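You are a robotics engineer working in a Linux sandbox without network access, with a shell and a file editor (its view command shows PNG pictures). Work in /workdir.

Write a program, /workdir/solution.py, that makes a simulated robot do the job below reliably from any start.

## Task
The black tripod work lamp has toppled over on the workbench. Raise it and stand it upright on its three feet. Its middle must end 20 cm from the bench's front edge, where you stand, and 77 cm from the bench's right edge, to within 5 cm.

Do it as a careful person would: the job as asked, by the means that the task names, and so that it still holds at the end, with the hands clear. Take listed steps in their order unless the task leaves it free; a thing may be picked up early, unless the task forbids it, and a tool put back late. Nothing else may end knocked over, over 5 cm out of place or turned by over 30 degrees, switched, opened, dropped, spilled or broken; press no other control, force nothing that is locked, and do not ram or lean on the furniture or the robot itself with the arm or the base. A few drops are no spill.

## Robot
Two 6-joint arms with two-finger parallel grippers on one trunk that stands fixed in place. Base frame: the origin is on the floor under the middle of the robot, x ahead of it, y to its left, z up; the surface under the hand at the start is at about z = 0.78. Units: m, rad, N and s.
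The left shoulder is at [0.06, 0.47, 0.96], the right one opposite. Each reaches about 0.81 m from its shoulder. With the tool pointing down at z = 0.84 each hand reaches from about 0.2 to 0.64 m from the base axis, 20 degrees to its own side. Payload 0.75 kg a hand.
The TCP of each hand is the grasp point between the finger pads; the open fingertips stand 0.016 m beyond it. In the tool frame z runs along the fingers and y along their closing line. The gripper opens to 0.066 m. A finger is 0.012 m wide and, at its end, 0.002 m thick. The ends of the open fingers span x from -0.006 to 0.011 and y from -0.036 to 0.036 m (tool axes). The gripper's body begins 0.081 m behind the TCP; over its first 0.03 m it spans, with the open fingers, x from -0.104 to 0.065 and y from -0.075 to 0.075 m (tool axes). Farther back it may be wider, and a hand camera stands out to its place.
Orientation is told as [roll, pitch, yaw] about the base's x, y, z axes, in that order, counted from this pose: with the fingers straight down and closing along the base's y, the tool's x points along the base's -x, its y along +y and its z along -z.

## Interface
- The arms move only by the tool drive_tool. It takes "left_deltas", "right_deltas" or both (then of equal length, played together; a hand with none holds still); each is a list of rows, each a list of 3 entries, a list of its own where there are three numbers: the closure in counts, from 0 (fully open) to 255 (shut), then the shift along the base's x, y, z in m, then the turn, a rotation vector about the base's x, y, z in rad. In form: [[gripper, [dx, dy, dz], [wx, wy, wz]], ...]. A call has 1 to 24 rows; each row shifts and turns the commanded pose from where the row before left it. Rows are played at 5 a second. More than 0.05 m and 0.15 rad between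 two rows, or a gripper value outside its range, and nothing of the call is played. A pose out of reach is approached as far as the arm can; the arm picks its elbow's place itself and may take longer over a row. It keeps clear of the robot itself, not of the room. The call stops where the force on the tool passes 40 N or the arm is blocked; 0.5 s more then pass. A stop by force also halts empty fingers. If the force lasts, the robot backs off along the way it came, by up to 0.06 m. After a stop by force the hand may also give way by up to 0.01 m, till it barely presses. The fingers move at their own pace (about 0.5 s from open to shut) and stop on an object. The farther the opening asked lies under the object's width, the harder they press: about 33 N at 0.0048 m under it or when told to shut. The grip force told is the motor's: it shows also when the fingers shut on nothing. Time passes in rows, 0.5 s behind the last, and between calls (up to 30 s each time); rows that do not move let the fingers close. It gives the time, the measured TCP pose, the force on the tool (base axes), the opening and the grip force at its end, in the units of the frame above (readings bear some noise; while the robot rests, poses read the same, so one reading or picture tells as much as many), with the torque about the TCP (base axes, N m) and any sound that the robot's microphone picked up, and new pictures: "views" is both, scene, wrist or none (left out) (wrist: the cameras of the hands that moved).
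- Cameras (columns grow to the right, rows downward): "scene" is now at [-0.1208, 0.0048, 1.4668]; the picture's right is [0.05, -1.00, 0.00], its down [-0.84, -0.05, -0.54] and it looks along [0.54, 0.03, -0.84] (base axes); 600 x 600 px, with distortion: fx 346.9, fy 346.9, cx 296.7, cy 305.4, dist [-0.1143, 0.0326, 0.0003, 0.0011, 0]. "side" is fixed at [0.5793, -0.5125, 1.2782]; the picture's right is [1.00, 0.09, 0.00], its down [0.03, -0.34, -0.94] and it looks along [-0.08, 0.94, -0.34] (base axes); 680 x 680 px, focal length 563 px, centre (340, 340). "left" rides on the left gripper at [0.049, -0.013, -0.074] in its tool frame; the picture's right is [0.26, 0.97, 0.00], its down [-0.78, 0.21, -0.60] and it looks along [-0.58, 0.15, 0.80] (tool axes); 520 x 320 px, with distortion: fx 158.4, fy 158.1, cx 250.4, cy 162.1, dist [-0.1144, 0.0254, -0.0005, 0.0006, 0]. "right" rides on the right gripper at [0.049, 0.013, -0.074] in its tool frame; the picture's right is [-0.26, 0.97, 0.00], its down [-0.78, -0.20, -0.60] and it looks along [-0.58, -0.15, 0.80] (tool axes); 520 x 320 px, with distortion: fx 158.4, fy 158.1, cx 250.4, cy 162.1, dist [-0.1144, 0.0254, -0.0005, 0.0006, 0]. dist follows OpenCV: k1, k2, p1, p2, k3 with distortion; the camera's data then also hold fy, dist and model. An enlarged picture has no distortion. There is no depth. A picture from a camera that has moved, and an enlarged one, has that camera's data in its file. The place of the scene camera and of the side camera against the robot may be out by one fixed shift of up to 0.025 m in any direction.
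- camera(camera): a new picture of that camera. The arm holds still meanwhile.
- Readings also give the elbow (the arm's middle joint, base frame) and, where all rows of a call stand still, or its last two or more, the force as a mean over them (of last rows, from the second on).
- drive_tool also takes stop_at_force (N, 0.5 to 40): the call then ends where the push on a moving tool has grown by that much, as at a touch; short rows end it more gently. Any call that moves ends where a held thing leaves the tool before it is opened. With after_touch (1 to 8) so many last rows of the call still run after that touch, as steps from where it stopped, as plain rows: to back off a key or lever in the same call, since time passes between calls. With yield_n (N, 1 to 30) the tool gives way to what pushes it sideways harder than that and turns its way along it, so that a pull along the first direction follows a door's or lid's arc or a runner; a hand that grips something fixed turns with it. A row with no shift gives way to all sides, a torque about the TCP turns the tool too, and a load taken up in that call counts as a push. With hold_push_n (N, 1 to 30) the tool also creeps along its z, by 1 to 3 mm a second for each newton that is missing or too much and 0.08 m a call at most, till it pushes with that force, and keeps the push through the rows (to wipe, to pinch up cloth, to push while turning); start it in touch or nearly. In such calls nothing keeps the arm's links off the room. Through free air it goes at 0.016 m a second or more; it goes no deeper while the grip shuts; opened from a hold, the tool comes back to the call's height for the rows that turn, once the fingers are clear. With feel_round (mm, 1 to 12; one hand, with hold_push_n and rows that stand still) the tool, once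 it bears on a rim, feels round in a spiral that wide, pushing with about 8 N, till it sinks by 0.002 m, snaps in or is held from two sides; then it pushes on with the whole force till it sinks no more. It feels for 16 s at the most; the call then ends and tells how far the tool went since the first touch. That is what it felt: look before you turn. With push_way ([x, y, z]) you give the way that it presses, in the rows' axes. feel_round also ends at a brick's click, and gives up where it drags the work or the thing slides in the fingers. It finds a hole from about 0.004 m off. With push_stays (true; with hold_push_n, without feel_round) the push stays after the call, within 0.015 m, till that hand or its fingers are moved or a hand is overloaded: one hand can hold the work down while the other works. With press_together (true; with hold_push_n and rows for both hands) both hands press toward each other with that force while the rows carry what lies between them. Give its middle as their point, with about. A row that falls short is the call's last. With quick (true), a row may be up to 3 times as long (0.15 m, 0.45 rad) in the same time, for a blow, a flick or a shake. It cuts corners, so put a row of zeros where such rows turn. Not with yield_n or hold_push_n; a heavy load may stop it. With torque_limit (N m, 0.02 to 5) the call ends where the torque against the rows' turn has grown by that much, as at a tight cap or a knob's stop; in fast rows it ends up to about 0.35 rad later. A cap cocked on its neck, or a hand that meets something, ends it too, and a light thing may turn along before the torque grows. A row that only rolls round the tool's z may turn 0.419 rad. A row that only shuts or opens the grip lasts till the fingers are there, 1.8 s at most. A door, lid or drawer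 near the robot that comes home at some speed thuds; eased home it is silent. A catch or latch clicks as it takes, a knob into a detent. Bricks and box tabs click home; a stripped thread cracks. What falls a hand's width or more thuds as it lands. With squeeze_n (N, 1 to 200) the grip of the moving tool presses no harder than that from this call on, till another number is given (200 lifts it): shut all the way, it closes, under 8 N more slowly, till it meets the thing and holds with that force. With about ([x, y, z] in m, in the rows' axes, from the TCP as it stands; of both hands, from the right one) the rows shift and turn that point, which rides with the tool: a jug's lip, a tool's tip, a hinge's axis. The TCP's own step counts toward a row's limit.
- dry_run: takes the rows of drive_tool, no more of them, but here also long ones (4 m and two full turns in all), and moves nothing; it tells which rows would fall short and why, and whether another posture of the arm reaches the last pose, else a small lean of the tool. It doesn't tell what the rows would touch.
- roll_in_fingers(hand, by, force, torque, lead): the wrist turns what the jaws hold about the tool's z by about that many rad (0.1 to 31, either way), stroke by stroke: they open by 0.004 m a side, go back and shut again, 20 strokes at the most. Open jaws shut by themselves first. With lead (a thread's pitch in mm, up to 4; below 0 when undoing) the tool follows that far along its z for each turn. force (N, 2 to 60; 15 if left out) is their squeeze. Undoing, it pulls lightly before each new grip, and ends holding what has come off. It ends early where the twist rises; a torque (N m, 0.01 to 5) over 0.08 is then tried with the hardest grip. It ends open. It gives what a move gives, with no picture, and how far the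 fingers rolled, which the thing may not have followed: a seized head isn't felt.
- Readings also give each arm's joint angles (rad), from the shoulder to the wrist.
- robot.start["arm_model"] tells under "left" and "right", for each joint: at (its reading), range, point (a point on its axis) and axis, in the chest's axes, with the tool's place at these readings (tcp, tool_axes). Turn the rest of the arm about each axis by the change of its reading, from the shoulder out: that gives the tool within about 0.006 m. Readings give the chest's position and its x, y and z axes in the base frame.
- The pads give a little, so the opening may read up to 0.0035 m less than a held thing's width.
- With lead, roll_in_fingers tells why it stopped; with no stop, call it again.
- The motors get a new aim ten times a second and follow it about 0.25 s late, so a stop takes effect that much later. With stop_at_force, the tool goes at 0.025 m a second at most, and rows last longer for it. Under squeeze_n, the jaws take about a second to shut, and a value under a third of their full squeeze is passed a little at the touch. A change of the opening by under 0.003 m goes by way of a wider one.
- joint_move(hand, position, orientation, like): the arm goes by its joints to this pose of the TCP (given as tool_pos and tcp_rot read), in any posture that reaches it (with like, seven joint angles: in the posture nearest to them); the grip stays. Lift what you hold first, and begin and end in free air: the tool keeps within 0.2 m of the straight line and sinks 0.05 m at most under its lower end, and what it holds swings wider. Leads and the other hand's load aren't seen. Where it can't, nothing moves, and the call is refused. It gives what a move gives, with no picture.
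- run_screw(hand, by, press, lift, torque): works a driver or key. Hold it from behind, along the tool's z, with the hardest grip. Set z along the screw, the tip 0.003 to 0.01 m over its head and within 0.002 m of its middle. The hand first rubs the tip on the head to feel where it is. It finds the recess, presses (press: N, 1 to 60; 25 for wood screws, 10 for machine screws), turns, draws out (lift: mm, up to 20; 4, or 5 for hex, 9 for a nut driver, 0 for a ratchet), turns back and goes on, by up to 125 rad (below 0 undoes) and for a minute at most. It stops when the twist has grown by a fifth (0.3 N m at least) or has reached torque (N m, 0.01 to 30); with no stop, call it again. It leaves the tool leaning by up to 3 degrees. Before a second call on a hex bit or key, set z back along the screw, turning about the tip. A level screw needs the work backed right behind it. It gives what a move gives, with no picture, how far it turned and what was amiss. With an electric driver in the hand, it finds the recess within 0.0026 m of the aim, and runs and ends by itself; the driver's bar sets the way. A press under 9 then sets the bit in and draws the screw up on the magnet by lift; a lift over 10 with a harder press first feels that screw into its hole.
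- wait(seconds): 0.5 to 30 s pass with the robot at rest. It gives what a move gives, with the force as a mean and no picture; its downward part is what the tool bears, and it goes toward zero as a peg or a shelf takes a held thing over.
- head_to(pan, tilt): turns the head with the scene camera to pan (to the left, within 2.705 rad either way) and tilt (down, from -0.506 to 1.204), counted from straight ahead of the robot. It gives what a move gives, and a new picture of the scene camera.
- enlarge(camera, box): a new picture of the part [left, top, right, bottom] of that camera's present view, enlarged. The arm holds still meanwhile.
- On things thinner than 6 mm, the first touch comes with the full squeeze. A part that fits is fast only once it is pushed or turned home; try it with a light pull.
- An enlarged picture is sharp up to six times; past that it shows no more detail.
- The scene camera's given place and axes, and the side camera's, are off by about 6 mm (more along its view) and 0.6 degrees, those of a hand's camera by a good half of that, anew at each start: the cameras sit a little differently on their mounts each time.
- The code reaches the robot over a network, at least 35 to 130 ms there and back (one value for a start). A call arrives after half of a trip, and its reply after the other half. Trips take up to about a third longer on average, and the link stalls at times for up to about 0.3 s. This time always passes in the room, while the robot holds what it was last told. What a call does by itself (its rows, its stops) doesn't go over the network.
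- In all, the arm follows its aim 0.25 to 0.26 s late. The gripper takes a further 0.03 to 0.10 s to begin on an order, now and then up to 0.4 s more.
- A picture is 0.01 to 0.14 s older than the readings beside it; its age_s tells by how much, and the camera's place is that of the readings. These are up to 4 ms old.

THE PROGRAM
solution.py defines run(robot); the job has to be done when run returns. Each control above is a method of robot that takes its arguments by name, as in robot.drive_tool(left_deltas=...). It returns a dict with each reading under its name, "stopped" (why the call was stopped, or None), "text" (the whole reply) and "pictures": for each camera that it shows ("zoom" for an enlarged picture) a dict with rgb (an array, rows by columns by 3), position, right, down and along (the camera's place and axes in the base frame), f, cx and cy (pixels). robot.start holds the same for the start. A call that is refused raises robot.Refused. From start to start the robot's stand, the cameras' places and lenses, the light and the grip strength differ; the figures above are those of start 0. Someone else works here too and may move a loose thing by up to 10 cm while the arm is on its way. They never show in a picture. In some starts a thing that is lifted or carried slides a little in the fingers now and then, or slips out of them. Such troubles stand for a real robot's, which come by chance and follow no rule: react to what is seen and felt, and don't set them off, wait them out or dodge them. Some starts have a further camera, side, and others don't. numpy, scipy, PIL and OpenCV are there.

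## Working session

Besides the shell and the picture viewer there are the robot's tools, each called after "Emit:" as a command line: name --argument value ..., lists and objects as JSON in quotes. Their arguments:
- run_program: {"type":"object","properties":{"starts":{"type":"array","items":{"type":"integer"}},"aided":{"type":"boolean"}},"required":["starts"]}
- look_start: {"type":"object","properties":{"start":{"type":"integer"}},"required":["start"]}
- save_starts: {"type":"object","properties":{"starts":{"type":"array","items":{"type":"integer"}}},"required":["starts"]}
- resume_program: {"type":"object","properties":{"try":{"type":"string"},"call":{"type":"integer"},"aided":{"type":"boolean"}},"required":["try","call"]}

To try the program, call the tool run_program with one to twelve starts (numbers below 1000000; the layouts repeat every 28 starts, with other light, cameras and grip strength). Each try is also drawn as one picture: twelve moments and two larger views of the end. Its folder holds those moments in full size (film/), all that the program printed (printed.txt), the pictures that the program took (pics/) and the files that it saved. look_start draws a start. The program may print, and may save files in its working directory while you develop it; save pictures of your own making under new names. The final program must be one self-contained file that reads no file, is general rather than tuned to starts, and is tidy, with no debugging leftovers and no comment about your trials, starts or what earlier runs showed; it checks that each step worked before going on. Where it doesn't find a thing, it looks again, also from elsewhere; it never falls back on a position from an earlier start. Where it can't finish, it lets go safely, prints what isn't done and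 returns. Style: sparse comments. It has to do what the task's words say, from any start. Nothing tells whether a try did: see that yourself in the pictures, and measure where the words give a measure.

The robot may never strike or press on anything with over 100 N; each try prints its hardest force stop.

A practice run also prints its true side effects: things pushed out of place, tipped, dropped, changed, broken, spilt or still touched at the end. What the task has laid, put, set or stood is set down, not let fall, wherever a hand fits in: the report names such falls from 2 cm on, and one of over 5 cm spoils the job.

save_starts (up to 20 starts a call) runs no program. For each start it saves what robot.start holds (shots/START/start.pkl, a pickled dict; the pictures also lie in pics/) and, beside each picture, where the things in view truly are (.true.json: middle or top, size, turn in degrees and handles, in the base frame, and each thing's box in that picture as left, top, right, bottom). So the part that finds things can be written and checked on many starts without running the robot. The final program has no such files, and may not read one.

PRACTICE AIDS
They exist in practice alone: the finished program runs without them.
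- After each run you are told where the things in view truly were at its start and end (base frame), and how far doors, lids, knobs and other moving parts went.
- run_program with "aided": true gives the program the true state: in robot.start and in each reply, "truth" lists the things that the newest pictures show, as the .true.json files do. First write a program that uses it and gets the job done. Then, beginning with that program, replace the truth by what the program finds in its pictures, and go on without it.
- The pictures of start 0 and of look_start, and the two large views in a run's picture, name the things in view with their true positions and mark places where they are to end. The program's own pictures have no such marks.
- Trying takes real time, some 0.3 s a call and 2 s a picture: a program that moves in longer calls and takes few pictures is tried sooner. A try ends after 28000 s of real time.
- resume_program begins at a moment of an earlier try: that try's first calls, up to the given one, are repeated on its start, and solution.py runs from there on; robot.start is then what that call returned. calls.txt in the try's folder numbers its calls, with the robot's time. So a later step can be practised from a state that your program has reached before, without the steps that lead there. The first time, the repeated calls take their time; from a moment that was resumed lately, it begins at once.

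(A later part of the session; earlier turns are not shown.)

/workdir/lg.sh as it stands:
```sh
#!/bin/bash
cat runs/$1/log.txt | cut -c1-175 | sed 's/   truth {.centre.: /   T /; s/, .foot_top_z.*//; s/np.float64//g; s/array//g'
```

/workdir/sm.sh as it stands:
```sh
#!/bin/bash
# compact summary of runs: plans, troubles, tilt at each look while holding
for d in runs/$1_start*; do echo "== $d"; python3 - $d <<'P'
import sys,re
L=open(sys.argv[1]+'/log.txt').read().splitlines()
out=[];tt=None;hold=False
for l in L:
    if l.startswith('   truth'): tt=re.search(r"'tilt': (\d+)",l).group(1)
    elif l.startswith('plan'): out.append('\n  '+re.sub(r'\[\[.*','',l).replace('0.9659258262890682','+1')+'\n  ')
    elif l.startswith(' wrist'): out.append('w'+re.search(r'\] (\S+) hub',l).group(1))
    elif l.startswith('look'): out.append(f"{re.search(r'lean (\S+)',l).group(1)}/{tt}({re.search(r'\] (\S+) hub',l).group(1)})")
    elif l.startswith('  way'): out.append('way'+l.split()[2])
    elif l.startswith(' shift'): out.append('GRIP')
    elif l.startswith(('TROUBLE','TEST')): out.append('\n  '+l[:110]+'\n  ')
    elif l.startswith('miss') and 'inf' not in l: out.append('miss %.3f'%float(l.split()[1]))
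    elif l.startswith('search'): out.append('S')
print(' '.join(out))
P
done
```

```bash
cd /workdir && sed -i "s/out=\[\];tt=None/out=[];tt='-'/" sm.sh && ./sm.sh 022 | sed 's#/-##g' | cut -c1-330; ./lg.sh 022_start48 | head -32 | cut -c1-190
```

```text
== runs/022_start40
S 97.8(7.3) 
  plan ('left', 57) [0.443 0.186] 0.0 [ 0.35 -0.49 -0.8 ] +1 [ 0.81  0.53 -0.26] 
   way0.114 97.9(7.0) w4.2 w3.1 w2.7 w1.8 w1.1 97.8(5.8) GRIP 98.2(5.9) 98.4(5.8) 74.8(6.0) 49.8(5.7) 26.2(6.3) 0.8(3.5) 0.7(3.9) 0.2(3.8) 0.3(5.2) way0.075 S 0.3(7.6) miss 0.002
== runs/022_start41
S 97.4(7.2) 
  plan ('left', 146) [0.381 0.137] 0.0 [ 0.91 -0.07 -0.4 ] +1 [ 0.88 -0.41  0.26] 
   way0.085 97.4(7.0) w1.9 w2.3 w2.5 w1.6 w0.8 97.4(6.2) 97.4(6.1) GRIP 96.4(6.8) 95.8(5.9) 62.4(6.2) 28.5(5.0) 4.0(5.6) 1.8(5.3) 1.2(5.3) 0.4(5.3) 0.4(6.8) way0.061 S 0.5(7.4) miss 0.005
== runs/022_start42
S 97.6(7.1) 
  plan ('left', 57) [0.457 0.128] 0.0 [ 0.36 -0.49 -0.79] +1 [ 0.89  0.37 -0.26] 
   way0.114 97.6(6.9) w4.0 w2.9 w2.1 w1.6 w0.4 97.6(5.8) 97.6(5.5) GRIP 97.5(5.8) 97.3(5.5) 60.5(5.7) 26.3(4.8) 5.6(3.2) 2.5(3.9) 0.7(4.0) 0.8(3.6) 0.5(5.2) way0.106 S 0.5(7.1) miss 0.004
== runs/022_start43
S 97.7(7.2) 
  plan ('left', 57) [0.456 0.161] 0.0 [ 0.36 -0.5  -0.79] +1 [ 0.81  0.52 -0.26] 
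   way0.114 97.7(7.0) w3.2 w3.2 w2.3 w1.9 w0.6 97.7(6.3) 97.7(5.8) GRIP 97.9(5.9) 97.8(5.9) 73.1(5.8) 48.3(5.8) 26.0(5.9) 1.1(3.7) 0.9(3.8) 0.7(4.3) 0.4(5.6) way0.076 S 0.5(7.8) miss 0.003
== runs/022_start44
S 97.6(7.3) 
  plan ('left', 146) [0.365 0.14 ] 0.0 [ 0.91 -0.07 -0.41] +1 [ 0.88 -0.4   0.26] 
   way0.086 97.6(7.4) w3.5 w3.1 w2.5 w1.8 w0.7 97.6(6.4) 97.6(6.4) GRIP 97.2(6.9) 97.1(6.5) 62.6(6.6) 28.3(4.7) 1.4(5.2) 0.8(5.3) 0.2(5.6) 0.3(5.4) 0.3(6.9) way0.056 S 0.3(7.6) miss 0.003
== runs/022_start45
S 97.8(7.3) 
  plan ('left', 57) [0.449 0.129] 0.0 [ 0.35 -0.5  -0.79] +1 [ 0.81  0.52 -0.26] 
   way0.114 97.8(7.0) w4.1 w2.8 w2.2 w1.4 w1.0 97.8(6.2) 97.8(5.9) GRIP 98.3(6.0) 98.2(5.4) 74.0(5.7) 48.0(5.9) 26.2(5.2) 1.9(3.3) 0.7(3.2) 0.7(3.5) 0.1(4.4) way0.081 S 0.2(7.3) miss 0.003
== runs/022_start46
S 98.5(7.2) 
  plan ('left', 57) [0.431 0.151] 0.0 [ 0.34 -0.5  -0.79] +1 [ 0.81  0.53 -0.26] 
   way0.114 98.6(6.8) w3.1 w2.8 w2.7 w2.0 w0.7 98.5(6.3) 98.5(5.7) GRIP 98.6(5.9) 98.5(5.8) 72.7(5.8) 49.2(6.0) 25.8(6.1) 0.3(3.8) 1.0(3.7) 0.5(3.8) 0.8(5.2) way0.082 S 0.7(7.5) miss 0.003
== runs/022_start47
S 97.5(7.5) 
  plan ('left', 146) [0.396 0.136] 0.0 [ 0.91 -0.07 -0.4 ] +1 [ 0.88 -0.41  0.26] 
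   way0.083 97.4(7.1) w2.3 w2.6 w2.2 w2.3 w0.9 97.4(6.6) 97.4(6.7) GRIP 96.8(7.0) 93.8(6.4) 93.5(5.6) 54.1(5.9) 20.5(5.7) 1.5(5.2) 0.4(5.5) 0.4(5.6) 0.4(5.5) 0.4(7.1) way0.056 S 0.4(7.4) miss 0.004
== runs/022_start48
S 98.0(7.2) 
  plan ('left', 146) [0.462 0.111] 0.0 [ 0.91 -0.06 -0.4 ] +1 [ 0.88 -0.4   0.26] 
   way0.083 98.0(6.7) w1.2 
  TROUBLE the hand's camera does not show the lamp where it was
   98.0(6.7) way0.104 S 98.0(7.3) 
  plan ('left', 146) [0.462 0.111] 0.0 [ 0.91 -0.06 -0.4 ] +1 [ 0.88 -0.4   0.26] 
   way0.083 98.0(6.6) w2.8 w3.3 w2.3 w2.1 w0.8 98.0(6.6) 98.0(6.6) GRIP 95.9(6.4) 94.5(6.1) 63.3(6.6) 28.9(4.9) 2.0(5.9) 1.5(5.4) 0.3(5.2) 0.8(5.3) 0.2(6.3) way0.059 S 0.2(7.2) miss 0.001
== runs/022_start49
S 98.0(7.4) 
  plan ('left', 146) [0.374 0.129] 0.0 [ 0.91 -0.06 -0.41] +1 [ 0.88 -0.4   0.26] 
   way0.084 98.0(7.4) w2.7 w3.0 w2.4 w1.3 w0.9 98.0(6.6) 98.0(6.3) GRIP 96.2(7.0) 94.6(6.3) 62.8(6.5) 28.0(5.5) 2.4(5.5) 2.3(5.0) 0.6(5.1) 0.2(5.3) 0.2(6.8) way0.039 S 0.2(7.5) miss 0.006
== runs/022_start50
S 98.1(7.3) 
  plan ('left', 146) [0.424 0.118] 0.0 [ 0.91 -0.07 -0.41] +1 [ 0.88 -0.4   0.26] 
   way0.086 98.1(7.4) w3.4 w3.5 w2.5 w2.0 w0.8 98.1(6.7) 98.1(6.6) GRIP 97.6(6.6) 97.3(6.1) 62.7(6.5) 29.3(4.6) 1.7(5.2) 0.9(5.1) 0.4(5.1) 0.4(5.1) 0.5(6.5) way0.063 S 0.4(7.3) miss 0.002
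== runs/022_start51
S 98.1(6.9) 
  plan ('left', 146) [0.433 0.101] 0.0 [ 0.91 -0.08 -0.4 ] +1 [ 0.88 -0.41  0.26] 
   way0.084 98.1(7.0) w2.2 w2.2 w2.3 w2.0 w0.8 98.1(6.1) 98.1(6.0) GRIP 97.5(6.2) 97.2(5.7) 62.6(6.4) 28.8(3.7) 2.9(5.2) 1.5(5.3) 0.2(5.0) 0.3(4.8) 0.2(6.2) way0.059 S 0.2(7.1) miss 0.002
  t 1.9 l [0.329 0.498 1.16 ] err [-1. -2. -0.] [-0.  0.  0.] lead [1. 2. 0.] [ 0. -0. -0.] F [ -7.  -1. -12.] w 0.0658 q [-0.1 -0.2  1.5  0.   1.9 -0.1] 
  t 5.1 r [ 0.328 -0.5    1.168] err [-2.  0.  8.] [ 1. -0. -0.] lead [ 2. -0. -7.] [-1.  0.  0.] F [-12.   1. -13.] w 0.066 q [-0.1 -0.2  1.5  0.   1.9 -0.1] 
search 7.2 [0.572 0.234 0.849] 98.0
look [1.  0.8 0.7 0.5 0.9 1.  1.  0.7 0.6 0. ] 7.2 hub [0.571 0.234 0.849] d [-1. -0.  1.] [-0. -0.  0.] lean 98.0 head 0.0 0 [1.4 0.1 0.3] low 0.778
bench 0.777567666062628 (([0.99994657, 0.01033727]), (0.2628691771794307)) (([-0.00776177,  0.99996988]), (-0.6621405479578133)) [0.46174179 0.11
miss inf
plan ('left', 146) [0.462 0.111] 0.0 [ 0.91 -0.06 -0.4 ] 0.9659258262890682 [ 0.88 -0.4   0.26] [[0.32, 0.01], [0.61, 0.08], [0.41, 0.29]]
  way 27 0.083 0.3
  t 20.3 l [0.476 0.311 0.963] err [39. 68. 54.] [-3. -5. 17.] lead [-0. -4. -6.] [ 1. -1.  0.] F [ 1. -2.  6.] w 0.0658 q [ 0.7  0.1  2.2 -1.8  0.9  0.9] 
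  t 21.5 l [0.437 0.248 0.916] err [-0.  5.  8.] [-0. -0. -0.] lead [ 1. -3. -7.] [ 0. -0.  0.] F [ 3. -2.  6.] w 0.0658 q [ 0.8  0.2  2.3 -2.1  0.8  1. ] 
look [1.  0.8 0.7 0.5 1.  0.9 1.  0.3 0.6 0. ] 6.7 hub [0.571 0.234 0.849] d [-0. -0.  0.] [ 0. -0.  0.] lean 98.0 head 0.0 0 [ 2.  -0.1  0.3] low 0.0
 wrist [ 0.7  1.   0.  -0.6  0.1  0.2 -0.2  0.   0.   0. ] 1.2 hub [0.537 0.24  0.863] d [-34.   6.  14.] [1. 4. 6.] lean 98.1 head 0.0 0 [ 1.7 -0.1  0.2] low 0.004
TROUBLE the hand's camera does not show the lamp where it was
  t 25.3 l [0.436 0.248 0.914] err [-1. -0. -2.] [ 0.  0. -0.] lead [ 2. -3. -6.] [ 0. -1.  0.] F [ 1. -1.  5.] w 0.0658 q [ 0.8  0.2  2.4 -2.1  0.8  1. ] 
look [1.  0.8 0.7 0.5 1.  0.9 1.  0.3 0.6 0. ] 6.7 hub [0.571 0.234 0.849] d [ 0. -0. -0.] [-0.  0. -0.] lean 98.0 head 0.0 0 [ 2.5 -0.3  0.3] low -0.0
  way 27 0.104 0.27
  t 32.7 l [0.356 0.514 1.108] err [ 26.  14. -49.] [13.  3.  3.] lead [-2.  0.  8.] [ 0. -2.  0.] F [ 1. -0. -9.] w 0.0658 q [ 0.  -0.2  1.6 -0.2  1.8  0. ] 
  t 34.0 l [0.336 0.497 1.145] err [  6.  -3. -12.] [ 0.  2. -0.] lead [-3. -0.  7.] [ 0. -2.  0.] F [ 2.  0. -8.] w 0.0658 q [-0.1 -0.2  1.5 -0.   1.9 -0.1] 
search 7.3 [0.572 0.234 0.849] 98.0
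look [1.  0.8 0.7 0.5 0.9 1.  1.  0.7 0.6 0. ] 7.3 hub [0.571 0.234 0.849] d [-1. -0.  1.] [-0. -0.  0.] lean 98.0 head 0.0 0 [ 3.5 -0.1  0.5] low 0.0
miss inf
plan ('left', 146) [0.462 0.111] 0.0 [ 0.91 -0.06 -0.4 ] 0.9659258262890682 [ 0.88 -0.4   0.26] [[0.32, 0.01], [0.61, 0.08], [0.41, 0.29]]
  way 27 0.083 0.3
  t 48.7 l [0.47  0.307 0.968] err [33. 63. 60.] [-4. -5. 16.] lead [ 1. -2. -7.] [ 0. -0.  0.] F [ 2. -1.  7.] w 0.0658 q [ 0.7  0.1  2.3 -1.8  0.9  0.9] 
  t 49.9 l [0.435 0.246 0.922] err [-3.  2. 13.] [-1.  0. -2.] lead [-1. -2. -7.] [ 0. -1.  0.] F [ 2. -2.  5.] w 0.0658 q [ 0.8  0.2  2.4 -2.1  0.7  1. ] 
look [1.  0.8 0.7 0.5 1.  1.  1.  0.1 0.6 0. ] 6.6 hub [0.571 0.234 0.849] d [-0.  0.  0.] [ 0. -0. -0.] lean 98.0 head 0.0 0 [ 3.7 -0.3  0.4] low 0.0
 wrist [0.7 1.  0.  0.5 0.1 0.  0.5 0.  0.  0. ] 2.8 hub [0.555 0.248 0.852] d [-16.  15.   3.] [-0.  1.  0.] lean 98.5 head 0.0 0 [ 3.1 -0.2  0.3] low 0.004
   off [ 17. -14. 141.] [ 0.  2. -0.]
  t 54.2 l [0.47  0.254 0.882] err [-7.  0. -6.] [ 1.  1. -1.] lead [ 6. -2. -1.] [-0. -1.  1.] F [-10.   7.   8.] w 0.0658 q [ 0.7  0.3  2.3 -2.2  0.7  1.1] 
 wrist [0.6 1.  0.  0.4 0.3 0.5 0.5 0.  0.  0. ] 3.3 hub [0.556 0.248 0.853] d [ 1. -0.  1.] [-0. -0. -0.] lean 98.5 head 0.0 0 [ 2.7 -0.1  0.4] low 0.005
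   off [ 1. 11. 94.] [-1.  0. -1.]
  t 57.5 l [0.518 0.253 0.869] err [ 1.  2. -1.] [-0.  0.  0.] lead [ 6. -4.  1.] [-0. -2.  1.] F [-10.   6.   5.] w 0.0658 q [ 0.6  0.4  2.1 -2.3  0.7  1.1] 
```

```bash
cd /workdir && ls && wc -l src/*.py && cat src/*.py | grep -v '# DEV' > final_candidate.py && wc -l final_candidate.py && sed -n 1,330p final_candidate.py
```

```text
ba.pkl
ba.py
bench0.pkl
benches.pkl
dev.py
exp1.py
exp_common.py
fits.pkl
hover.pkl
lg.sh
mkdrop.py
mkexp.py
mont.py
o1.txt
o2.txt
pics
runs
shape.py
shots
sm.sh
solution.py
src
src_v1
src_v2
src_v3
src_v4
start0
t1.py
t10.py
t11.py
t12.py
t13.py
t14.py
t15.py
t16.py
t17.py
t18.py
t19.py
t2.py
t20.py
t21.py
t22.py
t23.py
t24.py
t3.py
t4.py
t5.py
t6.py
t7.py
t8.py
t9.py
tab.py
tri.py
v
  164 src/a_geom.py
  218 src/b_vision.py
   81 src/c_bench.py
  154 src/d_arm.py
  150 src/e_plan.py
  286 src/f_job.py
 1053 total
1027 final_candidate.py
"""Raise the toppled tripod work lamp and stand it at its place on the bench."""
from collections import Counter, namedtuple
from contextlib import suppress
from itertools import product

import cv2
import numpy as np
from scipy.ndimage import binary_propagation, distance_transform_edt, map_coordinates
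from scipy.spatial import ConvexHull
from scipy.spatial.distance import cdist
from scipy.spatial.transform import Rotation

FROM_FRONT, FROM_RIGHT = 0.20, 0.77
BENCH_Z, RIM, TALLEST, STAND_ABOVE_BENCH = 0.78, 0.014, 0.25, 0.06
UP = np.array([0.0, 0.0, 1.0])
DOWN = np.diag([-1.0, 1.0, -1.0])


class Trouble(Exception):
    """A step did not work."""


def ask(robot, control, **arguments):
    try:
        return getattr(robot, control)(**arguments)
    except robot.Refused as refusal:
        raise Trouble(f"{control} was refused ({refusal})") from None


# ---------------------------------------------------------------- geometry

def unit(v):
    return np.asarray(v, float) / np.linalg.norm(v)


def turn(rotvec):
    return Rotation.from_rotvec(rotvec).as_matrix()


def rotvec(R):
    return Rotation.from_matrix(R).as_rotvec()


def pose(R=np.eye(3), p=(0, 0, 0)):
    T = np.eye(4)
    T[:3, :3], T[:3, 3] = R, p
    return T


def apply(T, X):
    return np.asarray(X) @ T[:3, :3].T + T[:3, 3]


def turned_about(T, w, point):
    R = turn(w)
    return pose(R, point - R @ point) @ T


def shifted(T, d):
    return pose(p=d) @ T


def difference(A, B, point=(0, 0, 0)):
    """Distance and angle between two poses of one body, measured at a point of it."""
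    return (np.linalg.norm(apply(A, point) - apply(B, point)),
            np.linalg.norm(rotvec(A[:3, :3] @ B[:3, :3].T)))


def lean(T):
    return np.arccos(np.clip(T[2, 2], -1, 1))


def levelling(v):
    """Shortest turn that makes v point up."""
    axis = np.cross(v, UP)
    return axis / max(np.linalg.norm(axis), 1e-9) * np.arccos(np.clip(v[2], -1, 1))


def gap(a, b):
    """Least distance between two sets of balls (x, y, z, radius)."""
    a, b = a.reshape(-1, 4), b.reshape(-1, 4)
    return (cdist(a[:, :3], b[:, :3]) - a[:, 3:] - b[:, 3]).min()


def carried(balls, poses):
    """The balls at each of the poses."""
    poses = np.asarray(poses).reshape(-1, 4, 4)
    centres = balls[:, :3] @ poses[:, :3, :3].transpose(0, 2, 1) + poses[:, None, :3, 3]
    return np.dstack([centres, np.broadcast_to(balls[:, 3], centres.shape[:2])])


def radial(angle):
    return np.array([np.cos(angle), np.sin(angle), 0.0])


# ---------------------------------------------------------------- the lamp
# Lamp frame: origin between the soles, z up the column. The legs look alike after a third of a turn.

def rod(a, b, ra, rb):
    w = unit(b - a)
    u = unit(np.cross(w, [0.0, 1.0, 0.0]))
    t = np.linspace(0, 2 * np.pi, 16, endpoint=False)
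    ring = np.outer(np.cos(t), u) + np.outer(np.sin(t), np.cross(w, u))
    return np.r_[a + ra * ring, b + rb * ring]


def block(z, half, r):
    signs = np.array([[i, j, k] for i in (-1, 1) for j in (-1, 1) for k in (-1, 1)])
    corner = np.array(half) - r + r * np.r_[np.eye(3), np.ones((1, 3)) / np.sqrt(3)]
    return np.concatenate([z * UP + s * corner for s in signs])


LEGS = [radial(np.radians(a)) for a in (48, 168, 288)]
FEET = np.array([0.1715 * e for e in LEGS])
COLLARS = [(0.0967 * e + 0.094 * UP, 0.0837 * e + 0.1083 * UP) for e in LEGS]
RODS = ([(f + 0.012 * UP, a, 0.0062) for f, (a, _) in zip(FEET, COLLARS)]
        + [(b, 0.012 * e + 0.186 * UP, 0.0078) for e, (_, b) in zip(LEGS, COLLARS)]
        + [(0.2193 * UP, 0.296 * UP, 0.0088), (0.15 * UP, 0.1848 * UP, 0.0088)])
HUB, HINGE = 0.202 * UP, 0.3177 * UP
THIRDS = [pose(turn(k * 2 * np.pi / 3 * UP)) for k in range(3)]
BLACK_PARTS = 9


class Shape:
    """The lamp with its head tipped and turned: convex parts (the black ones first), and balls that fill it."""

    def __init__(self, nod, third):
        self.nod, self.third = nod, third
        head = THIRDS[third] @ turned_about(pose(), [nod, 0, 0], HINGE)
        # Between the column and the centre of a box round the three feet.
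        self.middle = apply(THIRDS[third], 0.022 * radial(np.radians(140)))
        self.switch = apply(head, 0.4045 * UP)
        self.parts = ([rod(f, f + 0.0137 * UP, 0.0149, 0.0104) for f in FEET]
                      + [rod(a, b, 0.0104, 0.0104) for a, b in COLLARS]
                      + [rod(0.1848 * UP, 0.2193 * UP, 0.0219, 0.0219),
                         apply(THIRDS[third], block(0.3105, (0.0105, 0.0138, 0.0147), 0.003)),
                         apply(head, block(0.3653, (0.0498, 0.0158, 0.0343), 0.005))]
                      + [rod(a, b, r, r) for a, b, r in RODS])
        points = np.concatenate(self.parts)
        self.hull = points[ConvexHull(points).vertices]
        self.balls = np.array(
            [[*p, r] for a, b, r in RODS for p in np.linspace(a, b, 7)]
            + [[*(f + 0.007 * UP), 0.015] for f in FEET] + [[*(a + b) / 2, 0.012] for a, b in COLLARS]
            + [[*HUB, 0.023], [*HINGE, 0.018]]
            + [[*apply(head, [x, 0, z]), 0.021] for x in (-0.034, 0, 0.034) for z in (0.348, 0.383)])

    def lowest(self, T):
        return apply(T, self.hull)[:, 2].min()

    def resting_poses(self):
        """Upright, and lying on each pair of feet and the head; the hub over the origin."""
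        turns, feet = [np.eye(3)], np.concatenate(self.parts[:3])
        for e in LEGS:
            for angle in np.radians(np.arange(85, 120, 0.25)):
                R = turn(levelling(np.cos(angle) * UP + np.sin(angle) * e))
                if (self.parts[BLACK_PARTS - 1] @ R[2]).min() <= (feet @ R[2]).min():
                    break
            turns.append(R)
        return [pose(R, [*-(R @ HUB)[:2], -self.lowest(pose(R))]) for R in turns]


SHAPES = [Shape(nod, third) for nod in np.radians(np.arange(0, 51, 5)) for third in range(3)]


# ---------------------------------------------------------------- seeing the lamp

class Picture:
    def __init__(self, data, shift=0.0):
        self.rgb = np.asarray(data["rgb"])
        self.height, self.width = self.rgb.shape[:2]
        self.position = np.array(data["position"], float) + shift
        self.axes = np.array([data["right"], data["down"], data["along"]], float)
        self.f = np.array([data["f"], data.get("fy", data["f"])], float)
        self.centre = np.array([data["cx"], data["cy"]]) - 0.5
        self.dist = np.array(data.get("dist", np.zeros(5)), float)
        grey = cv2.GaussianBlur(self.rgb.mean(2).astype(np.float32), (0, 0), 0.6)
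        self.grey = grey / max(np.percentile(grey, 85), 1.0)
        self.dark = np.clip((0.55 - self.grey) / 0.2, 0, 1)
        red, green, blue = cv2.split(cv2.GaussianBlur(self.rgb.astype(np.float32), (0, 0), 0.8))
        yellow = np.minimum(red, green) - blue > 0.26 * (np.maximum(red, green) + 40)
        _, _, stats, centres = cv2.connectedComponentsWithStats(yellow.astype(np.uint8))
        self.spots, self.spot_sizes = centres[1:], np.sqrt(stats[1:, cv2.CC_STAT_AREA])

    def depth(self, X):
        return (X - self.position) @ self.axes[2]

    def project(self, X):
        d = (X - self.position) @ self.axes.T
        q = d[..., :2] / np.maximum(d[..., 2:], 0.01)
        r2 = np.minimum((q * q).sum(-1, keepdims=True), 6.0)
        k1, k2, p1, p2 = self.dist[:4]
        q = q * (1 + k1 * r2 + k2 * r2 ** 2 + 2 * (q @ [p2, p1])[..., None]) + r2 * [p2, p1]
        return self.centre + self.f * q

    def inside(self, uv, margin=0):
        return ((uv >= margin) & (uv <= [self.width - 1 - margin, self.height - 1 - margin])).all(-1)

    def sample(self, uv, image=None):
        image = self.grey if image is None else image
        return map_coordinates(image, [uv[..., 1], uv[..., 0]], order=1, mode="nearest")

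    def scale(self, X):
        """Pixels per metre at X."""
        return self.f[0] / np.maximum(self.depth(X), 0.03)

    def switch_near(self, X, reach):
        """The pixel of the nearest yellow spot of the switch's size within `reach` of X, or None."""
        off = np.linalg.norm(self.spots - self.project(X), axis=1) / self.scale(X)
        fitting = (np.abs(self.spot_sizes / self.scale(X) - 0.016) < 0.005) & (off < reach)
        return self.spots[fitting][off[fitting].argmin()] if fitting.any() else None


def outline(pic, shape, T):
    """Points on the black parts' free outline: lamp point, pixel, outward normal, part."""
    cover = np.zeros((pic.height, pic.width), np.uint8)
    found = [(np.zeros((0, 3)), np.zeros((0, 2)), np.zeros((0, 2)), np.zeros(0, int))]
    for part, V in enumerate(shape.parts):
        X = apply(T, V)
        if pic.depth(X).min() < 0.02:
            continue
        uv = pic.project(X)
        a = cv2.convexHull(uv.astype(np.float32), returnPoints=False)[:, 0]
        cv2.fillConvexPoly(cover, np.round(uv[a] * 16).astype(np.int32), 1 + (part >= BLACK_PARTS), shift=4)
        if part < BLACK_PARTS:
            b = np.roll(a, -1)
            side = uv[b] - uv[a]
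            length = np.linalg.norm(side, axis=1) + 1e-9
            ends = np.cumsum(length)
            count = 60 if part == BLACK_PARTS - 1 else 36
            s = (np.arange(count) + 0.5) * ends[-1] / count
            i = np.searchsorted(ends, s)
            w = (1 - (ends[i] - s) / length[i])[:, None]
            point = V[a[i]] * (1 - w) + V[b[i]] * w
            normal = side[i, ::-1] * [1, -1] / length[i, None]
            found.append((point, pic.project(apply(T, point)), normal, np.full(count, part)))
    point, uv, normal, part = (np.concatenate(x) for x in zip(*found))
    free = pic.inside(uv, 4)
    outside, inside = (cover[tuple(np.round(uv[free] + s * normal[free]).astype(int).T[::-1])] for s in (2.5, -2))
    free[free] = (outside == 0) & (inside < 2)
    return point[free], uv[free], normal[free], part[free]


def edge_offsets(pic, uv, normal, reach):
    """Pixels along each normal to the nearest step from black to bright; nan where there is none."""
    top = np.ceil(min(reach.max(), 40))
    s = np.arange(-top - 2, top + 2.1, 0.5)
    grey = pic.sample(uv[:, None] + s[:, None] * normal[:, None])
    inner, outer, slope, s = grey[:, :-8], grey[:, 8:], grey[:, 5:-3] - grey[:, 3:-5], s[4:-4]
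    step = (inner < 0.42) & (outer > 0.4) & (outer > 1.6 * inner) & (np.abs(s) <= reach[:, None])
    merit = step * slope * np.exp(-(s / reach[:, None]) ** 2)
    row, j = np.arange(len(uv)), merit.argmax(1)
    middle = (inner[row, j] + outer[row, j]) / 2
    fine = np.clip((middle - grey[row, j + 4]) / np.maximum(slope[row, j], 1e-3), -1, 1)
    return np.where(merit[row, j] > 0.02, s[j] + fine, np.nan)


def refine(pic, shape, T, doubt, switch=True):
    """Fit the lamp's pose to the picture's edges, starting within about `doubt` (rad, m) of it."""
    start, prior = T, np.diag(np.repeat(doubt, 3) ** -2.0)
    for reach in (0.012, 0.009, 0.006, 0.004, 0.003, 0.002, 0.002):
        point, uv, normal, _ = outline(pic, shape, T)
        if len(uv) < 12:
            break
        offset = edge_offsets(pic, uv, normal, np.maximum(reach * pic.scale(apply(T, point)), 1.5))
        ok = np.isfinite(offset)
        if ok.sum() < 12:
            break
        point, normal, edge = point[ok], normal[ok], uv[ok] + offset[ok, None] * normal[ok]
        spot = pic.switch_near(apply(T, shape.switch), 3 * reach)
        if switch and spot is not None:
            point, edge = np.r_[point, [shape.switch] * 60], np.r_[edge, [spot] * 60]
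            normal = np.r_[normal, np.tile(np.eye(2), (30, 1))]
        spread = np.maximum(0.3 * reach * pic.scale(apply(T, point)), 0.5)
        for _ in range(3):
            X, hub = apply(T, point), apply(T, HUB)
            uv = pic.project(X)
            miss = ((edge - uv) * normal).sum(1) / spread
            slope = np.stack([((pic.project(X + 1e-4 * e) - uv) * normal).sum(1) for e in np.eye(3)], 1) / 1e-4
            J = np.c_[np.cross(X - hub, slope), slope] / spread[:, None]
            weight = 0.2 / (1 + miss ** 2)
            drift = np.r_[rotvec(T[:3, :3] @ start[:3, :3].T), hub - apply(start, HUB)]
            step = np.linalg.solve(J.T * weight @ J + prior, J.T @ (weight * miss) - prior @ drift)
            T = shifted(turned_about(T, step[:3], hub), step[3:])
    return T


def agreement(pic, shape, T):
    """Per black part: the share of its outline that the picture confirms, less what it refutes; last, the switch."""
    point, uv, normal, part = outline(pic, shape, T)
    if len(uv) == 0:
        return np.zeros(BLACK_PARTS + 1)
    scale = pic.scale(apply(T, point))
    slack = np.maximum(0.0012 * scale, 0.9)
    confirmed = np.abs(edge_offsets(pic, uv, normal, 2 * slack)) < slack
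    refuted = pic.sample(uv - np.outer([0.003, 0.006, 0.009], scale)[..., None] * normal).min(0) > 0.55
    votes = np.bincount(part, confirmed * 1.0 - refuted, BLACK_PARTS)
    switch = pic.switch_near(apply(T, shape.switch), 0.004) is not None
    return np.r_[votes / np.maximum(np.bincount(part, minlength=BLACK_PARTS), 14), 0.8 * switch]


def blob_maps(pic):
    """For a radius in pixels: how much each pixel looks like a black part with a bright surround."""
    maps = {}

    def blobs(radius):
        r = max(int(round(radius)), 2)
        if r not in maps:
            core = cv2.GaussianBlur(pic.dark, (0, 0), 0.4 * r)
            maps[r] = core * (1.15 - cv2.blur(pic.dark, (5 * r, 5 * r))) - 0.5 * (1 - core)
        return maps[r]
    return blobs


def resting_guesses(pic, shape, bench_z, count=8):
    """The likeliest places of a lamp at rest, by a search over the bench."""
    cell, pad = 0.005, 60
    xs, ys = np.arange(0.1, 1.0, cell), np.arange(-0.55, 0.9, cell)
    grid = np.stack(np.meshgrid(xs, ys, indexing="ij"), -1)
    blobs = blob_maps(pic)
    centres = np.array([V.mean(0) for V in shape.parts[:BLACK_PARTS]])
    radii = [0.012] * 3 + [0.01] * 3 + [0.02, 0.013, 0.025]
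    guesses = []
    for rest in shape.resting_poses():
        spots, layers = apply(rest, centres), []
        for spot, radius in zip(spots, radii):
            X = np.dstack([grid, np.full(grid.shape[:2], bench_z + spot[2])])
            uv = pic.project(X)
            layer = pic.sample(uv, blobs(radius * pic.scale(X.mean((0, 1))))) * pic.inside(uv)
            layers.append(np.pad(cv2.dilate(layer.astype(np.float32), np.ones((3, 3))), pad))
        for yaw in np.radians(np.arange(0, 360, 3)):
```

```bash
cd /workdir && sed -n 330,700p final_candidate.py
```

```text
        for yaw in np.radians(np.arange(0, 360, 3)):
            R = turn(yaw * UP)
            steps = pad + np.round(spots @ R[:2].T / cell).astype(int)
            total = sum(layer[i:i + len(xs), j:j + len(ys)] for layer, (i, j) in zip(layers, steps))
            i, j = np.unravel_index(total.argmax(), total.shape)
            guesses.append((total[i, j], pose(R, [xs[i], ys[j], bench_z]) @ rest))
    best = []
    for _, T in sorted(guesses, key=lambda g: -g[0]):
        if all(d > 0.02 or a > 0.12 for d, a in (difference(T, B, HUB) for B in best)):
            best.append(T)
            if len(best) == count:
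                break
    return best


def nearby_guesses(pic, shape, T, doubt, pivot, count=4):
    """The likeliest poses within about `doubt` (rad about the pivot, m) of T, by a random search that narrows in."""
    point, _, normal, part = (x[::2] for x in outline(pic, shape, T))
    if len(point) == 0:
        return []
    spread, random = np.repeat(doubt, 3), np.random.default_rng(0)
    arms, scale = apply(T, np.r_[point, [shape.switch]]) - pivot, pic.scale(apply(T, point))[:, None]
    weight = 1 / np.maximum(np.bincount(part)[part], 7)
    spot = pic.switch_near(apply(T, shape.switch), 0.1)

    def merit(moves, width):
        uv = pic.project(arms @ turn(moves[:, :3]).transpose(0, 2, 1) + pivot + moves[:, None, 3:])
        off = np.inf if spot is None else np.linalg.norm(uv[:, -1] - spot, axis=1) / (width * scale.mean())
        uv, step = uv[:, :-1], width * scale * normal
        contrast = (pic.sample(uv - step, pic.dark) - pic.sample(uv + step, pic.dark)) * pic.inside(uv)
        return contrast @ weight + 2 / (1 + off ** 2) - 0.04 * ((moves / spread) ** 2).sum(1)

    moves = random.normal(size=(3000, 6)) * spread
    moves = moves[np.argsort(-merit(moves, 0.01))[:24]]
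    for jitter, width in ((0.4, 0.01), (0.3, 0.008), (0.2, 0.006), (0.15, 0.005), (0.1, 0.004), (0.06, 0.003)):
        trials = moves[:, None] + random.normal(size=(len(moves), 50, 6)) * spread * jitter
        trials[:, 0] = moves
        merits = merit(trials.reshape(-1, 6), width).reshape(len(moves), -1)
        moves = trials[np.arange(len(moves)), merits.argmax(1)]
    return [shifted(turned_about(T, m[:3], pivot), m[3:]) for m in moves[np.argsort(-merits.max(1))[:count]]]


def best_fit(pic, shape, guesses, doubt=(0.05, 0.012)):
    """The best of the refined guesses, and how many parts' worth of outline agree with it."""
    def rated(T):
        return T, agreement(pic, shape, T).sum()

    best = max((rated(refine(pic, shape, guess, doubt)) for guess in guesses), key=lambda fit: fit[1])
    # The switch misleads if the head has been tipped since it was last seen.
    legs = rated(refine(pic, shape, best[0], doubt, switch=False))
    return legs if legs[1] > best[1] + 0.5 else best


# ---------------------------------------------------------------- seeing the bench

def plane_grid(xs, ys, z):
    return np.stack(np.meshgrid(xs, ys, z, indexing="ij"), -1)


def top_mask(pic, shape, lamp):
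    """Pixels with the colour of the bench top under the resting lamp, and those of the lamp and its shadow."""
    log = np.log(cv2.GaussianBlur(pic.rgb.astype(np.float32), (0, 0), 1.0) + 4)
    colour = np.dstack([log[..., 1], log[..., 0] - log[..., 1], log[..., 2] - log[..., 1]])
    x, y, z = *apply(lamp, HUB)[:2], shape.lowest(lamp)
    span = np.arange(-0.12, 0.121, 0.01)
    uv = pic.project(plane_grid(x + span, y + span, z).reshape(-1, 3))
    u, v = uv[pic.inside(uv)].round().astype(int).T
    bright, red, blue = np.moveaxis(colour - np.median(colour[v, u], axis=0), 2, 0)
    mask = ((bright > -0.8) & (red > -0.13) & (red < 0.17) & (np.abs(blue) < 0.11)).astype(np.uint8)
    own = np.zeros_like(mask)
    for V in shape.parts:
        for X in (apply(lamp, V), apply(lamp, V) * [1, 1, 0] + z * UP):
            cv2.fillConvexPoly(own, cv2.convexHull(pic.project(X).round().astype(np.int32)), 1)
    return cv2.medianBlur(mask | cv2.dilate(own, np.ones((7, 7))), 3).astype(np.float32)


def find_edge(pic, mask, z, inward, depths, along):
    """The straight border of the top on the side opposite to `inward`, as (normal, offset), or None."""
    across, depths, along = np.cross(UP, inward), np.arange(*depths, 0.002), np.arange(*along, 0.01)
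    X = depths[None, :, None] * inward + along[:, None, None] * across + z * UP
    uv = pic.project(X)
    seen = pic.inside(uv, 2)
    top = (pic.sample(uv, mask) > 0.5) & seen
    solid = cv2.erode(top.astype(np.uint8), np.ones((1, 21)), anchor=(0, 0), borderValue=0)
    first, rows = solid.argmax(1), np.arange(len(along))
    ok = (first > 5) & seen[rows, np.maximum(first - 5, 0)]
    s, d = along[ok], depths[first[ok]]
    if len(s) == 0:
        return None
    members = np.zeros(len(s), bool)
    for slope in np.arange(-0.3, 0.3, 0.005):
        near = np.abs((d - slope * s)[:, None] - (d - slope * s)) < 0.004
        members = max(members, near[near.sum(1).argmax()], key=np.sum)
    if members.sum() < 20:
        return None
    slope, offset = np.polyfit(s[members], d[members], 1)
    return unit(inward - slope * across)[:2], offset / np.hypot(1, slope) - RIM


class Bench:
    """Height, edges, the lamp's place and the room that other things may take up."""
    CELL = 0.01

    def __init__(self, z, front, right):
        self.z, self.front = z, front
        self.goal = np.linalg.solve([front[0], right[0]], [front[1] + FROM_FRONT, right[1] + FROM_RIGHT])
        self.corner = np.array([0.1, -0.6, z])
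        self.distance = None

    def from_front(self, X):
        return X[..., :2] @ self.front[0] - self.front[1]

    def survey(self, pic, mask):
        """A thing may be wherever the top is hidden behind a point and is covered near its foot."""
        X = self.corner + self.CELL * plane_grid(np.arange(100), np.arange(155), np.arange(40))
        uv = pic.project(X)
        hidden = (pic.sample(uv, mask) < 0.5) & pic.inside(uv)
        covered = hidden[..., 0] & (self.from_front(X[:, :, 0]) > 2.5 * RIM)
        near = cv2.dilate(covered.astype(np.uint8), np.ones((5, 5))) > 0
        possible = hidden & near[..., None] & (X[..., 2] < self.z + TALLEST)
        possible[..., 0] = covered
        taken = binary_propagation(possible & (X[..., 2] == self.z), mask=possible)
        self.distance = distance_transform_edt(~taken) * self.CELL

    def clearance(self, balls):
        cells = np.moveaxis((balls[..., :3] - self.corner) / self.CELL, -1, 0)
        return map_coordinates(self.distance, cells, order=1, mode="nearest") - balls[..., 3]

    def headroom(self, balls):
        """Height above the bench, or above the robot's own stand in front of it."""
        floor = self.z + STAND_ABOVE_BENCH * (self.from_front(balls) < balls[..., 3] - 0.02)
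        return balls[..., 2] - balls[..., 3] - floor


# ---------------------------------------------------------------- the arms

# The open hand as balls in the tool frame: fingers, rail, camera, bracket and wrist.
HAND = np.array([[0, s * y, z, r] for s in (-1, 1)
                 for y, z, r in ((0.037, 0.011, 0.005), (0.045, -0.02, 0.012), (0.054, -0.055, 0.02))]
                + [[x, y, -0.097, 0.016] for x in (-0.02, 0.015) for y in (-0.06, -0.03, 0, 0.03, 0.06)]
                + [[0.053, y, -0.083, 0.014] for y in (-0.013, 0.013)]
                + [[-0.075, 0, -0.106, 0.025], [-0.115, 0, -0.113, 0.032]]
                + [[0, 0, z, 0.042] for z in (-0.13, -0.165, -0.2)])
CUT_SHORT = ("out of reach", "is now the measured")


class Kinematics:
    """Waist, shoulder, elbow and a spherical wrist; angles as in the readings, less the fixed one."""
    MOVING = [0, 1, 3, 4, 5, 6]

    def __init__(self, model, chest):
        point = np.array(model["point"]) + chest
        self.shoulder = point[1]
        self.upper = np.linalg.norm(point[3] - point[1])
        self.fore = np.linalg.norm(point[5] - point[3])
        self.hand = np.linalg.norm(np.array(model["tcp"]) + chest - point[5])
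        self.sign = np.sign(model["axis"][0][2])
        heading = radial(self.sign * model["at"][0])
        self.bend = np.arctan2((point[3] - point[1]) @ heading, (point[3] - point[1])[2]) - model["at"][1]
        self.low, self.high = np.array(model["range"])[self.MOVING].T
        # In a straighter arm the joints' friction reads as a push that stops the move.
        self.low[2] = 1.0

    def forward(self, q):
        """For rows of joint angles: the tool's poses, and the hand and forearm as balls."""
        upper = Rotation.from_euler("ZY", np.c_[self.sign * q[:, 0], q[:, 1] + self.bend]).as_matrix()
        fore = Rotation.from_euler("ZY", np.c_[self.sign * q[:, 0], q[:, 1] + q[:, 2]]).as_matrix()
        elbow = self.shoulder + self.upper * upper[:, :, 2]
        tools = np.tile(np.eye(4), (len(q), 1, 1))
        tools[:, :3, :3] = fore @ Rotation.from_euler("ZYZ", q[:, 3:] * [self.sign, 1, self.sign]).as_matrix()
        tools[:, :3, 3] = elbow + self.fore * fore[:, :, 2] + self.hand * tools[:, :3, 2]
        links = elbow[:, None] + np.linspace(0, self.fore, 7)[:, None] * fore[:, None, :, 2]
        return tools, np.hstack([carried(HAND, tools), np.dstack([links, np.full(links.shape[:2], 0.045)])])

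    def inverse(self, tools):
        """Joint angles along a path of poses, elbow up and wrist bent forward; None if out of reach."""
        tools = np.asarray(tools)
        w = tools[:, :3, 3] - self.hand * tools[:, :3, 2] - self.shoulder
        d = np.linalg.norm(w, axis=1)
        if d.max() > self.upper + self.fore - 0.008 or d.min() < 0.08:
            return None
        heading, slope = np.arctan2(w[:, 1], w[:, 0]), np.arccos(w[:, 2] / d)
        upper = slope - np.arccos((self.upper ** 2 + d * d - self.fore ** 2) / (2 * self.upper * d))
        fore = slope + np.arccos((self.fore ** 2 + d * d - self.upper ** 2) / (2 * self.fore * d))
        M = Rotation.from_euler("ZY", np.c_[heading, fore]).as_matrix().transpose(0, 2, 1) @ tools[:, :3, :3]
        q = np.c_[self.sign * heading, upper - self.bend, fore - upper + self.bend,
                  self.sign * np.arctan2(M[:, 1, 2], M[:, 0, 2]), np.arccos(np.clip(M[:, 2, 2], -1, 1)),
                  self.sign * np.arctan2(M[:, 2, 1], -M[:, 2, 0])]
        return np.unwrap(q, axis=0)

    def margin(self, q):
        """Radians left to the nearest joint limit, to a straight wrist or to a wrist over the shoulder."""
        if q is None:
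            return -np.inf
        out = self.upper * np.sin(q[:, 1] + self.bend) + self.fore * np.sin(q[:, 1] + q[:, 2])
        return min((q - self.low).min(), (self.high - q).min(), q[:, 4].min() - 0.2, (out.min() - 0.08) / self.upper)


class Arm:
    """One arm, with all places given as the scene camera sees them."""

    def __init__(self, robot, hand):
        self.robot, self.hand, self.grip, self.reading = robot, hand, 0, robot.start
        self.model = Kinematics(robot.start["arm_model"][hand], np.array(robot.start["chest position"]))
        self.side = np.sign(self.model.shoulder[1])
        self.shift = np.zeros(3)
        self.command = self.tool

    def calibrate(self, change):
        self.shift = self.shift + change
        self.model.shoulder = self.model.shoulder + change
        self.command = shifted(self.command, change)

    def read(self, name):
        return np.array(self.reading[f"{self.hand}_{name}"])

    @property
    def tool(self):
        R = Rotation.from_euler("xyz", self.read("tcp_rot")).as_matrix() @ DOWN
        return pose(R, self.read("tool_pos") + self.shift)

    @property
    def joints(self):
        return self.read("joint angles")[Kinematics.MOVING]

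    @property
    def holding(self):
        return self.grip > 0 and self.read("grip_width") > 0.008

    @property
    def park(self):
        return pose(DOWN, self.model.shoulder + [0.27, 0.03 * self.side, 0.2])

    def way_to_lookout(self, inward):
        """Poses that raise the hand high over the bench and swing it inward by that angle."""
        return self.model.forward(np.array([[waist, -0.25, 1.2, 0, 2.05, 0] for waist in np.linspace(0, inward, 6)]))[0]

    def picture(self):
        return Picture(ask(self.robot, "camera", camera=self.hand)["pictures"][self.hand], self.shift)

    def play(self, steps):
        for i in range(0, len(steps), 24):
            rows = [[self.grip, d.tolist(), w.tolist()] for d, w in steps[i:i + 24]]
            self.reading = ask(self.robot, "drive_tool", **{f"{self.hand}_deltas": rows})
            for d, w in steps[i:i + 24]:
                self.command = pose(turn(w) @ self.command[:3, :3], self.command[:3, 3] + d)
            if self.reading["stopped"] or any(words in self.reading["text"] for words in CUT_SHORT):
                self.command = self.tool
                raise Trouble(self.reading["stopped"] or f"the {self.hand} arm fell short")

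    def follow(self, tools, step=0.03, angle=0.12, start=None):
        """Steps count from the measured pose, which makes up for the joints' sag and friction."""
        steps, last = [], self.tool if start is None else start
        for T in tools:
            d, w = T[:3, 3] - last[:3, 3], rotvec(T[:3, :3] @ last[:3, :3].T)
            n = max(int(np.ceil(max(np.linalg.norm(d) / step, np.linalg.norm(w) / angle))), 1)
            steps += [(d / n, w / n)] * n
            last = T
        self.play(steps)
        distance, off = difference(self.tool, last)
        if distance > 0.08 or off > 0.3:
            raise Trouble(f"the {self.hand} arm did not arrive")

    def nudge(self, d, step=0.01):
        self.follow([shifted(self.tool, d)], step)

    def relax(self):
        """Commands the pose that the arm is in, so that it does not spring when the fingers open."""
        self.follow([self.tool], 0.01, 0.04, start=self.command)

    def set_grip(self, grip):
        self.grip = grip
        self.play([(np.zeros(3), np.zeros(3))] * 4)


# ---------------------------------------------------------------- planning

CARRY_HEIGHT, HOVER, RETREAT, STAGES, TIPPING = 0.035, 0.15, 0.11, 16, 0.3
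# The spans of the way up in which the lamp is turned, tilted, and shifted along x and y.
TIMINGS = [((0, 1), (0, 1), (0, 1), (0, 1)),
           ((0.3, 1), (0, 0.7), (0, 0.7), (0, 0.7)),
           ((0, 1), (0.3, 1), (0, 0.6), (0, 0.6)),
           ((0, 0.6), (0.3, 0.85), (0, 0.4), (0.7, 1))]
LIFTS = [0.0, 0.06]
PITCHES = np.radians([0, -15, 15, -30, 30])
Plan = namedtuple("Plan", "arm name grasp path")


def backed(tool, distance):
    return tool @ pose(p=[0, 0, -distance])


def drawn_away(tool, fingers, column):
    """The tool backed off square to the column, so that a slanted hand does not catch under the lamp's head."""
    return shifted(tool, -RETREAT * unit(fingers - (fingers @ column) * column))


def shortfall(value, wanted):
    return max(1 - value / wanted, 0.0) ** 2


def between(a, b):
    return np.linspace(a, b, int(np.abs(b - a).max() / 0.08) + 2)[1:]


def raising_path(shape, lamp, bench, place, yaw, timing, lift):
    """Lamp poses from where it rests to upright at `place`, its lowest point just above the bench."""
    tilt, path = levelling(lamp[:3, 2]), []
    start = apply(lamp, HUB)[:2]
    end = place - (turn(yaw * UP) @ turn(tilt) @ lamp[:3, :3] @ shape.middle)[:2]
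    for s in np.linspace(0, 1, STAGES + 1):
        turned, tilted, *moved = (np.interp(s, span, (0, 1)) for span in timing)
        R = turn(turned * yaw * UP) @ turn(tilted * tilt) @ lamp[:3, :3]
        T = pose(R, [*(start + (end - start) * moved - (R @ HUB)[:2]), 0])
        path.append(shifted(T, (bench.z + CARRY_HEIGHT + lift * (1 - s ** 3) - shape.lowest(T)) * UP))


def path_cost(shape, path, bench):
    """How near the lamp comes to other things, and its feet to the edge; None if too near."""
    landing = shifted(path[-1], -CARRY_HEIGHT * UP)
    edge = bench.from_front(apply(landing, FEET)).min() - 0.015
    balls = carried(shape.balls, [*path, landing])
    room = bench.clearance(balls).min(1)
    if edge < 0.015 or room[-1] < 0.005 or room[2:].min() < min(0.0, room[0]) or bench.headroom(balls[2:-1]).min() < 0.01:
        return None
    return shortfall(edge, 0.07) + shortfall(max(room[2:].min(), 0), 0.06) + shortfall(room[-1], 0.06)


def fall_cost(shape, path, bench, arms):
    """How bad it would be if the lamp slipped on the way and fell back on its side, over its lower feet."""
    heel = FEET[np.argsort(apply(path[0], FEET)[:, 2])[:2]].mean(0)
    falls = [shifted(turned_about(T, levelling(T[:3, 2]) * (1 - lean(path[0]) / lean(T)), apply(T, heel)), -CARRY_HEIGHT * UP)
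             for T in path if lean(T) > TIPPING]
    if not falls:
        return 0.0
    balls = carried(shape.balls, falls)
    room = np.minimum(bench.clearance(balls), bench.from_front(balls)).min(1)
    reach = cdist([apply(T, HINGE) for T in falls], [arm.model.shoulder for arm in arms]).min(1)
    return 2 * np.mean([shortfall(max(r, 0), 0.04) + shortfall(0.7 - d, 0.14) for r, d in zip(room, reach)])


def grasps(shape):
    """Tool poses across the hub in the lamp's frame, each with a cost for being slanted or close to the lamp."""
    for pitch, angle, x in product(PITCHES, np.radians(np.arange(3, 360, 7.5)), (-UP, UP)):
        z = -radial(angle)
        G = pose(np.c_[x, np.cross(z, x), z] @ turn([0, pitch, 0]), HUB + 0.002 * UP + 0.003 * z)
        room = gap(carried(HAND[6:], [backed(G, d) for d in np.arange(0, 0.1, 0.015)]), shape.balls)
        if room > 0.01:
            yield G, shortfall(room, 0.03) + 4 * pitch ** 2


def hidden(spots, eye, balls):
    """How many of the spots the balls hide from the eye."""
    sights = np.linspace(spots, eye, 40).transpose(1, 0, 2)
    return sum((cdist(sight, balls[:, :3]) < balls[:, 3] + 0.01).any() for sight in sights)


def arm_cost(arm, shape, lamp, G, path, bench, eye):
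    """How hard it is for the arm to take the lamp along the path and get away; None if it cannot."""
    model, landing = arm.model, shifted(path[-1], -CARRY_HEIGHT * UP)
    q = model.inverse([*(backed(lamp @ G, d) for d in (HOVER, HOVER / 2, 0)), *(path @ G),
                       landing @ G, drawn_away(landing @ G, (landing @ G)[:3, 2], UP)])
    margin = model.margin(q)
    if margin < 0.05:
        return None
    balls = model.forward(q)[1]
    above, beside = bench.headroom(balls).min(), bench.clearance(balls).min()
    forearm = min(gap(a[len(HAND):], b) for a, b in zip(balls[3:], carried(shape.balls, path)))
    if min(above, beside, forearm) < 0.01:
        return None
```

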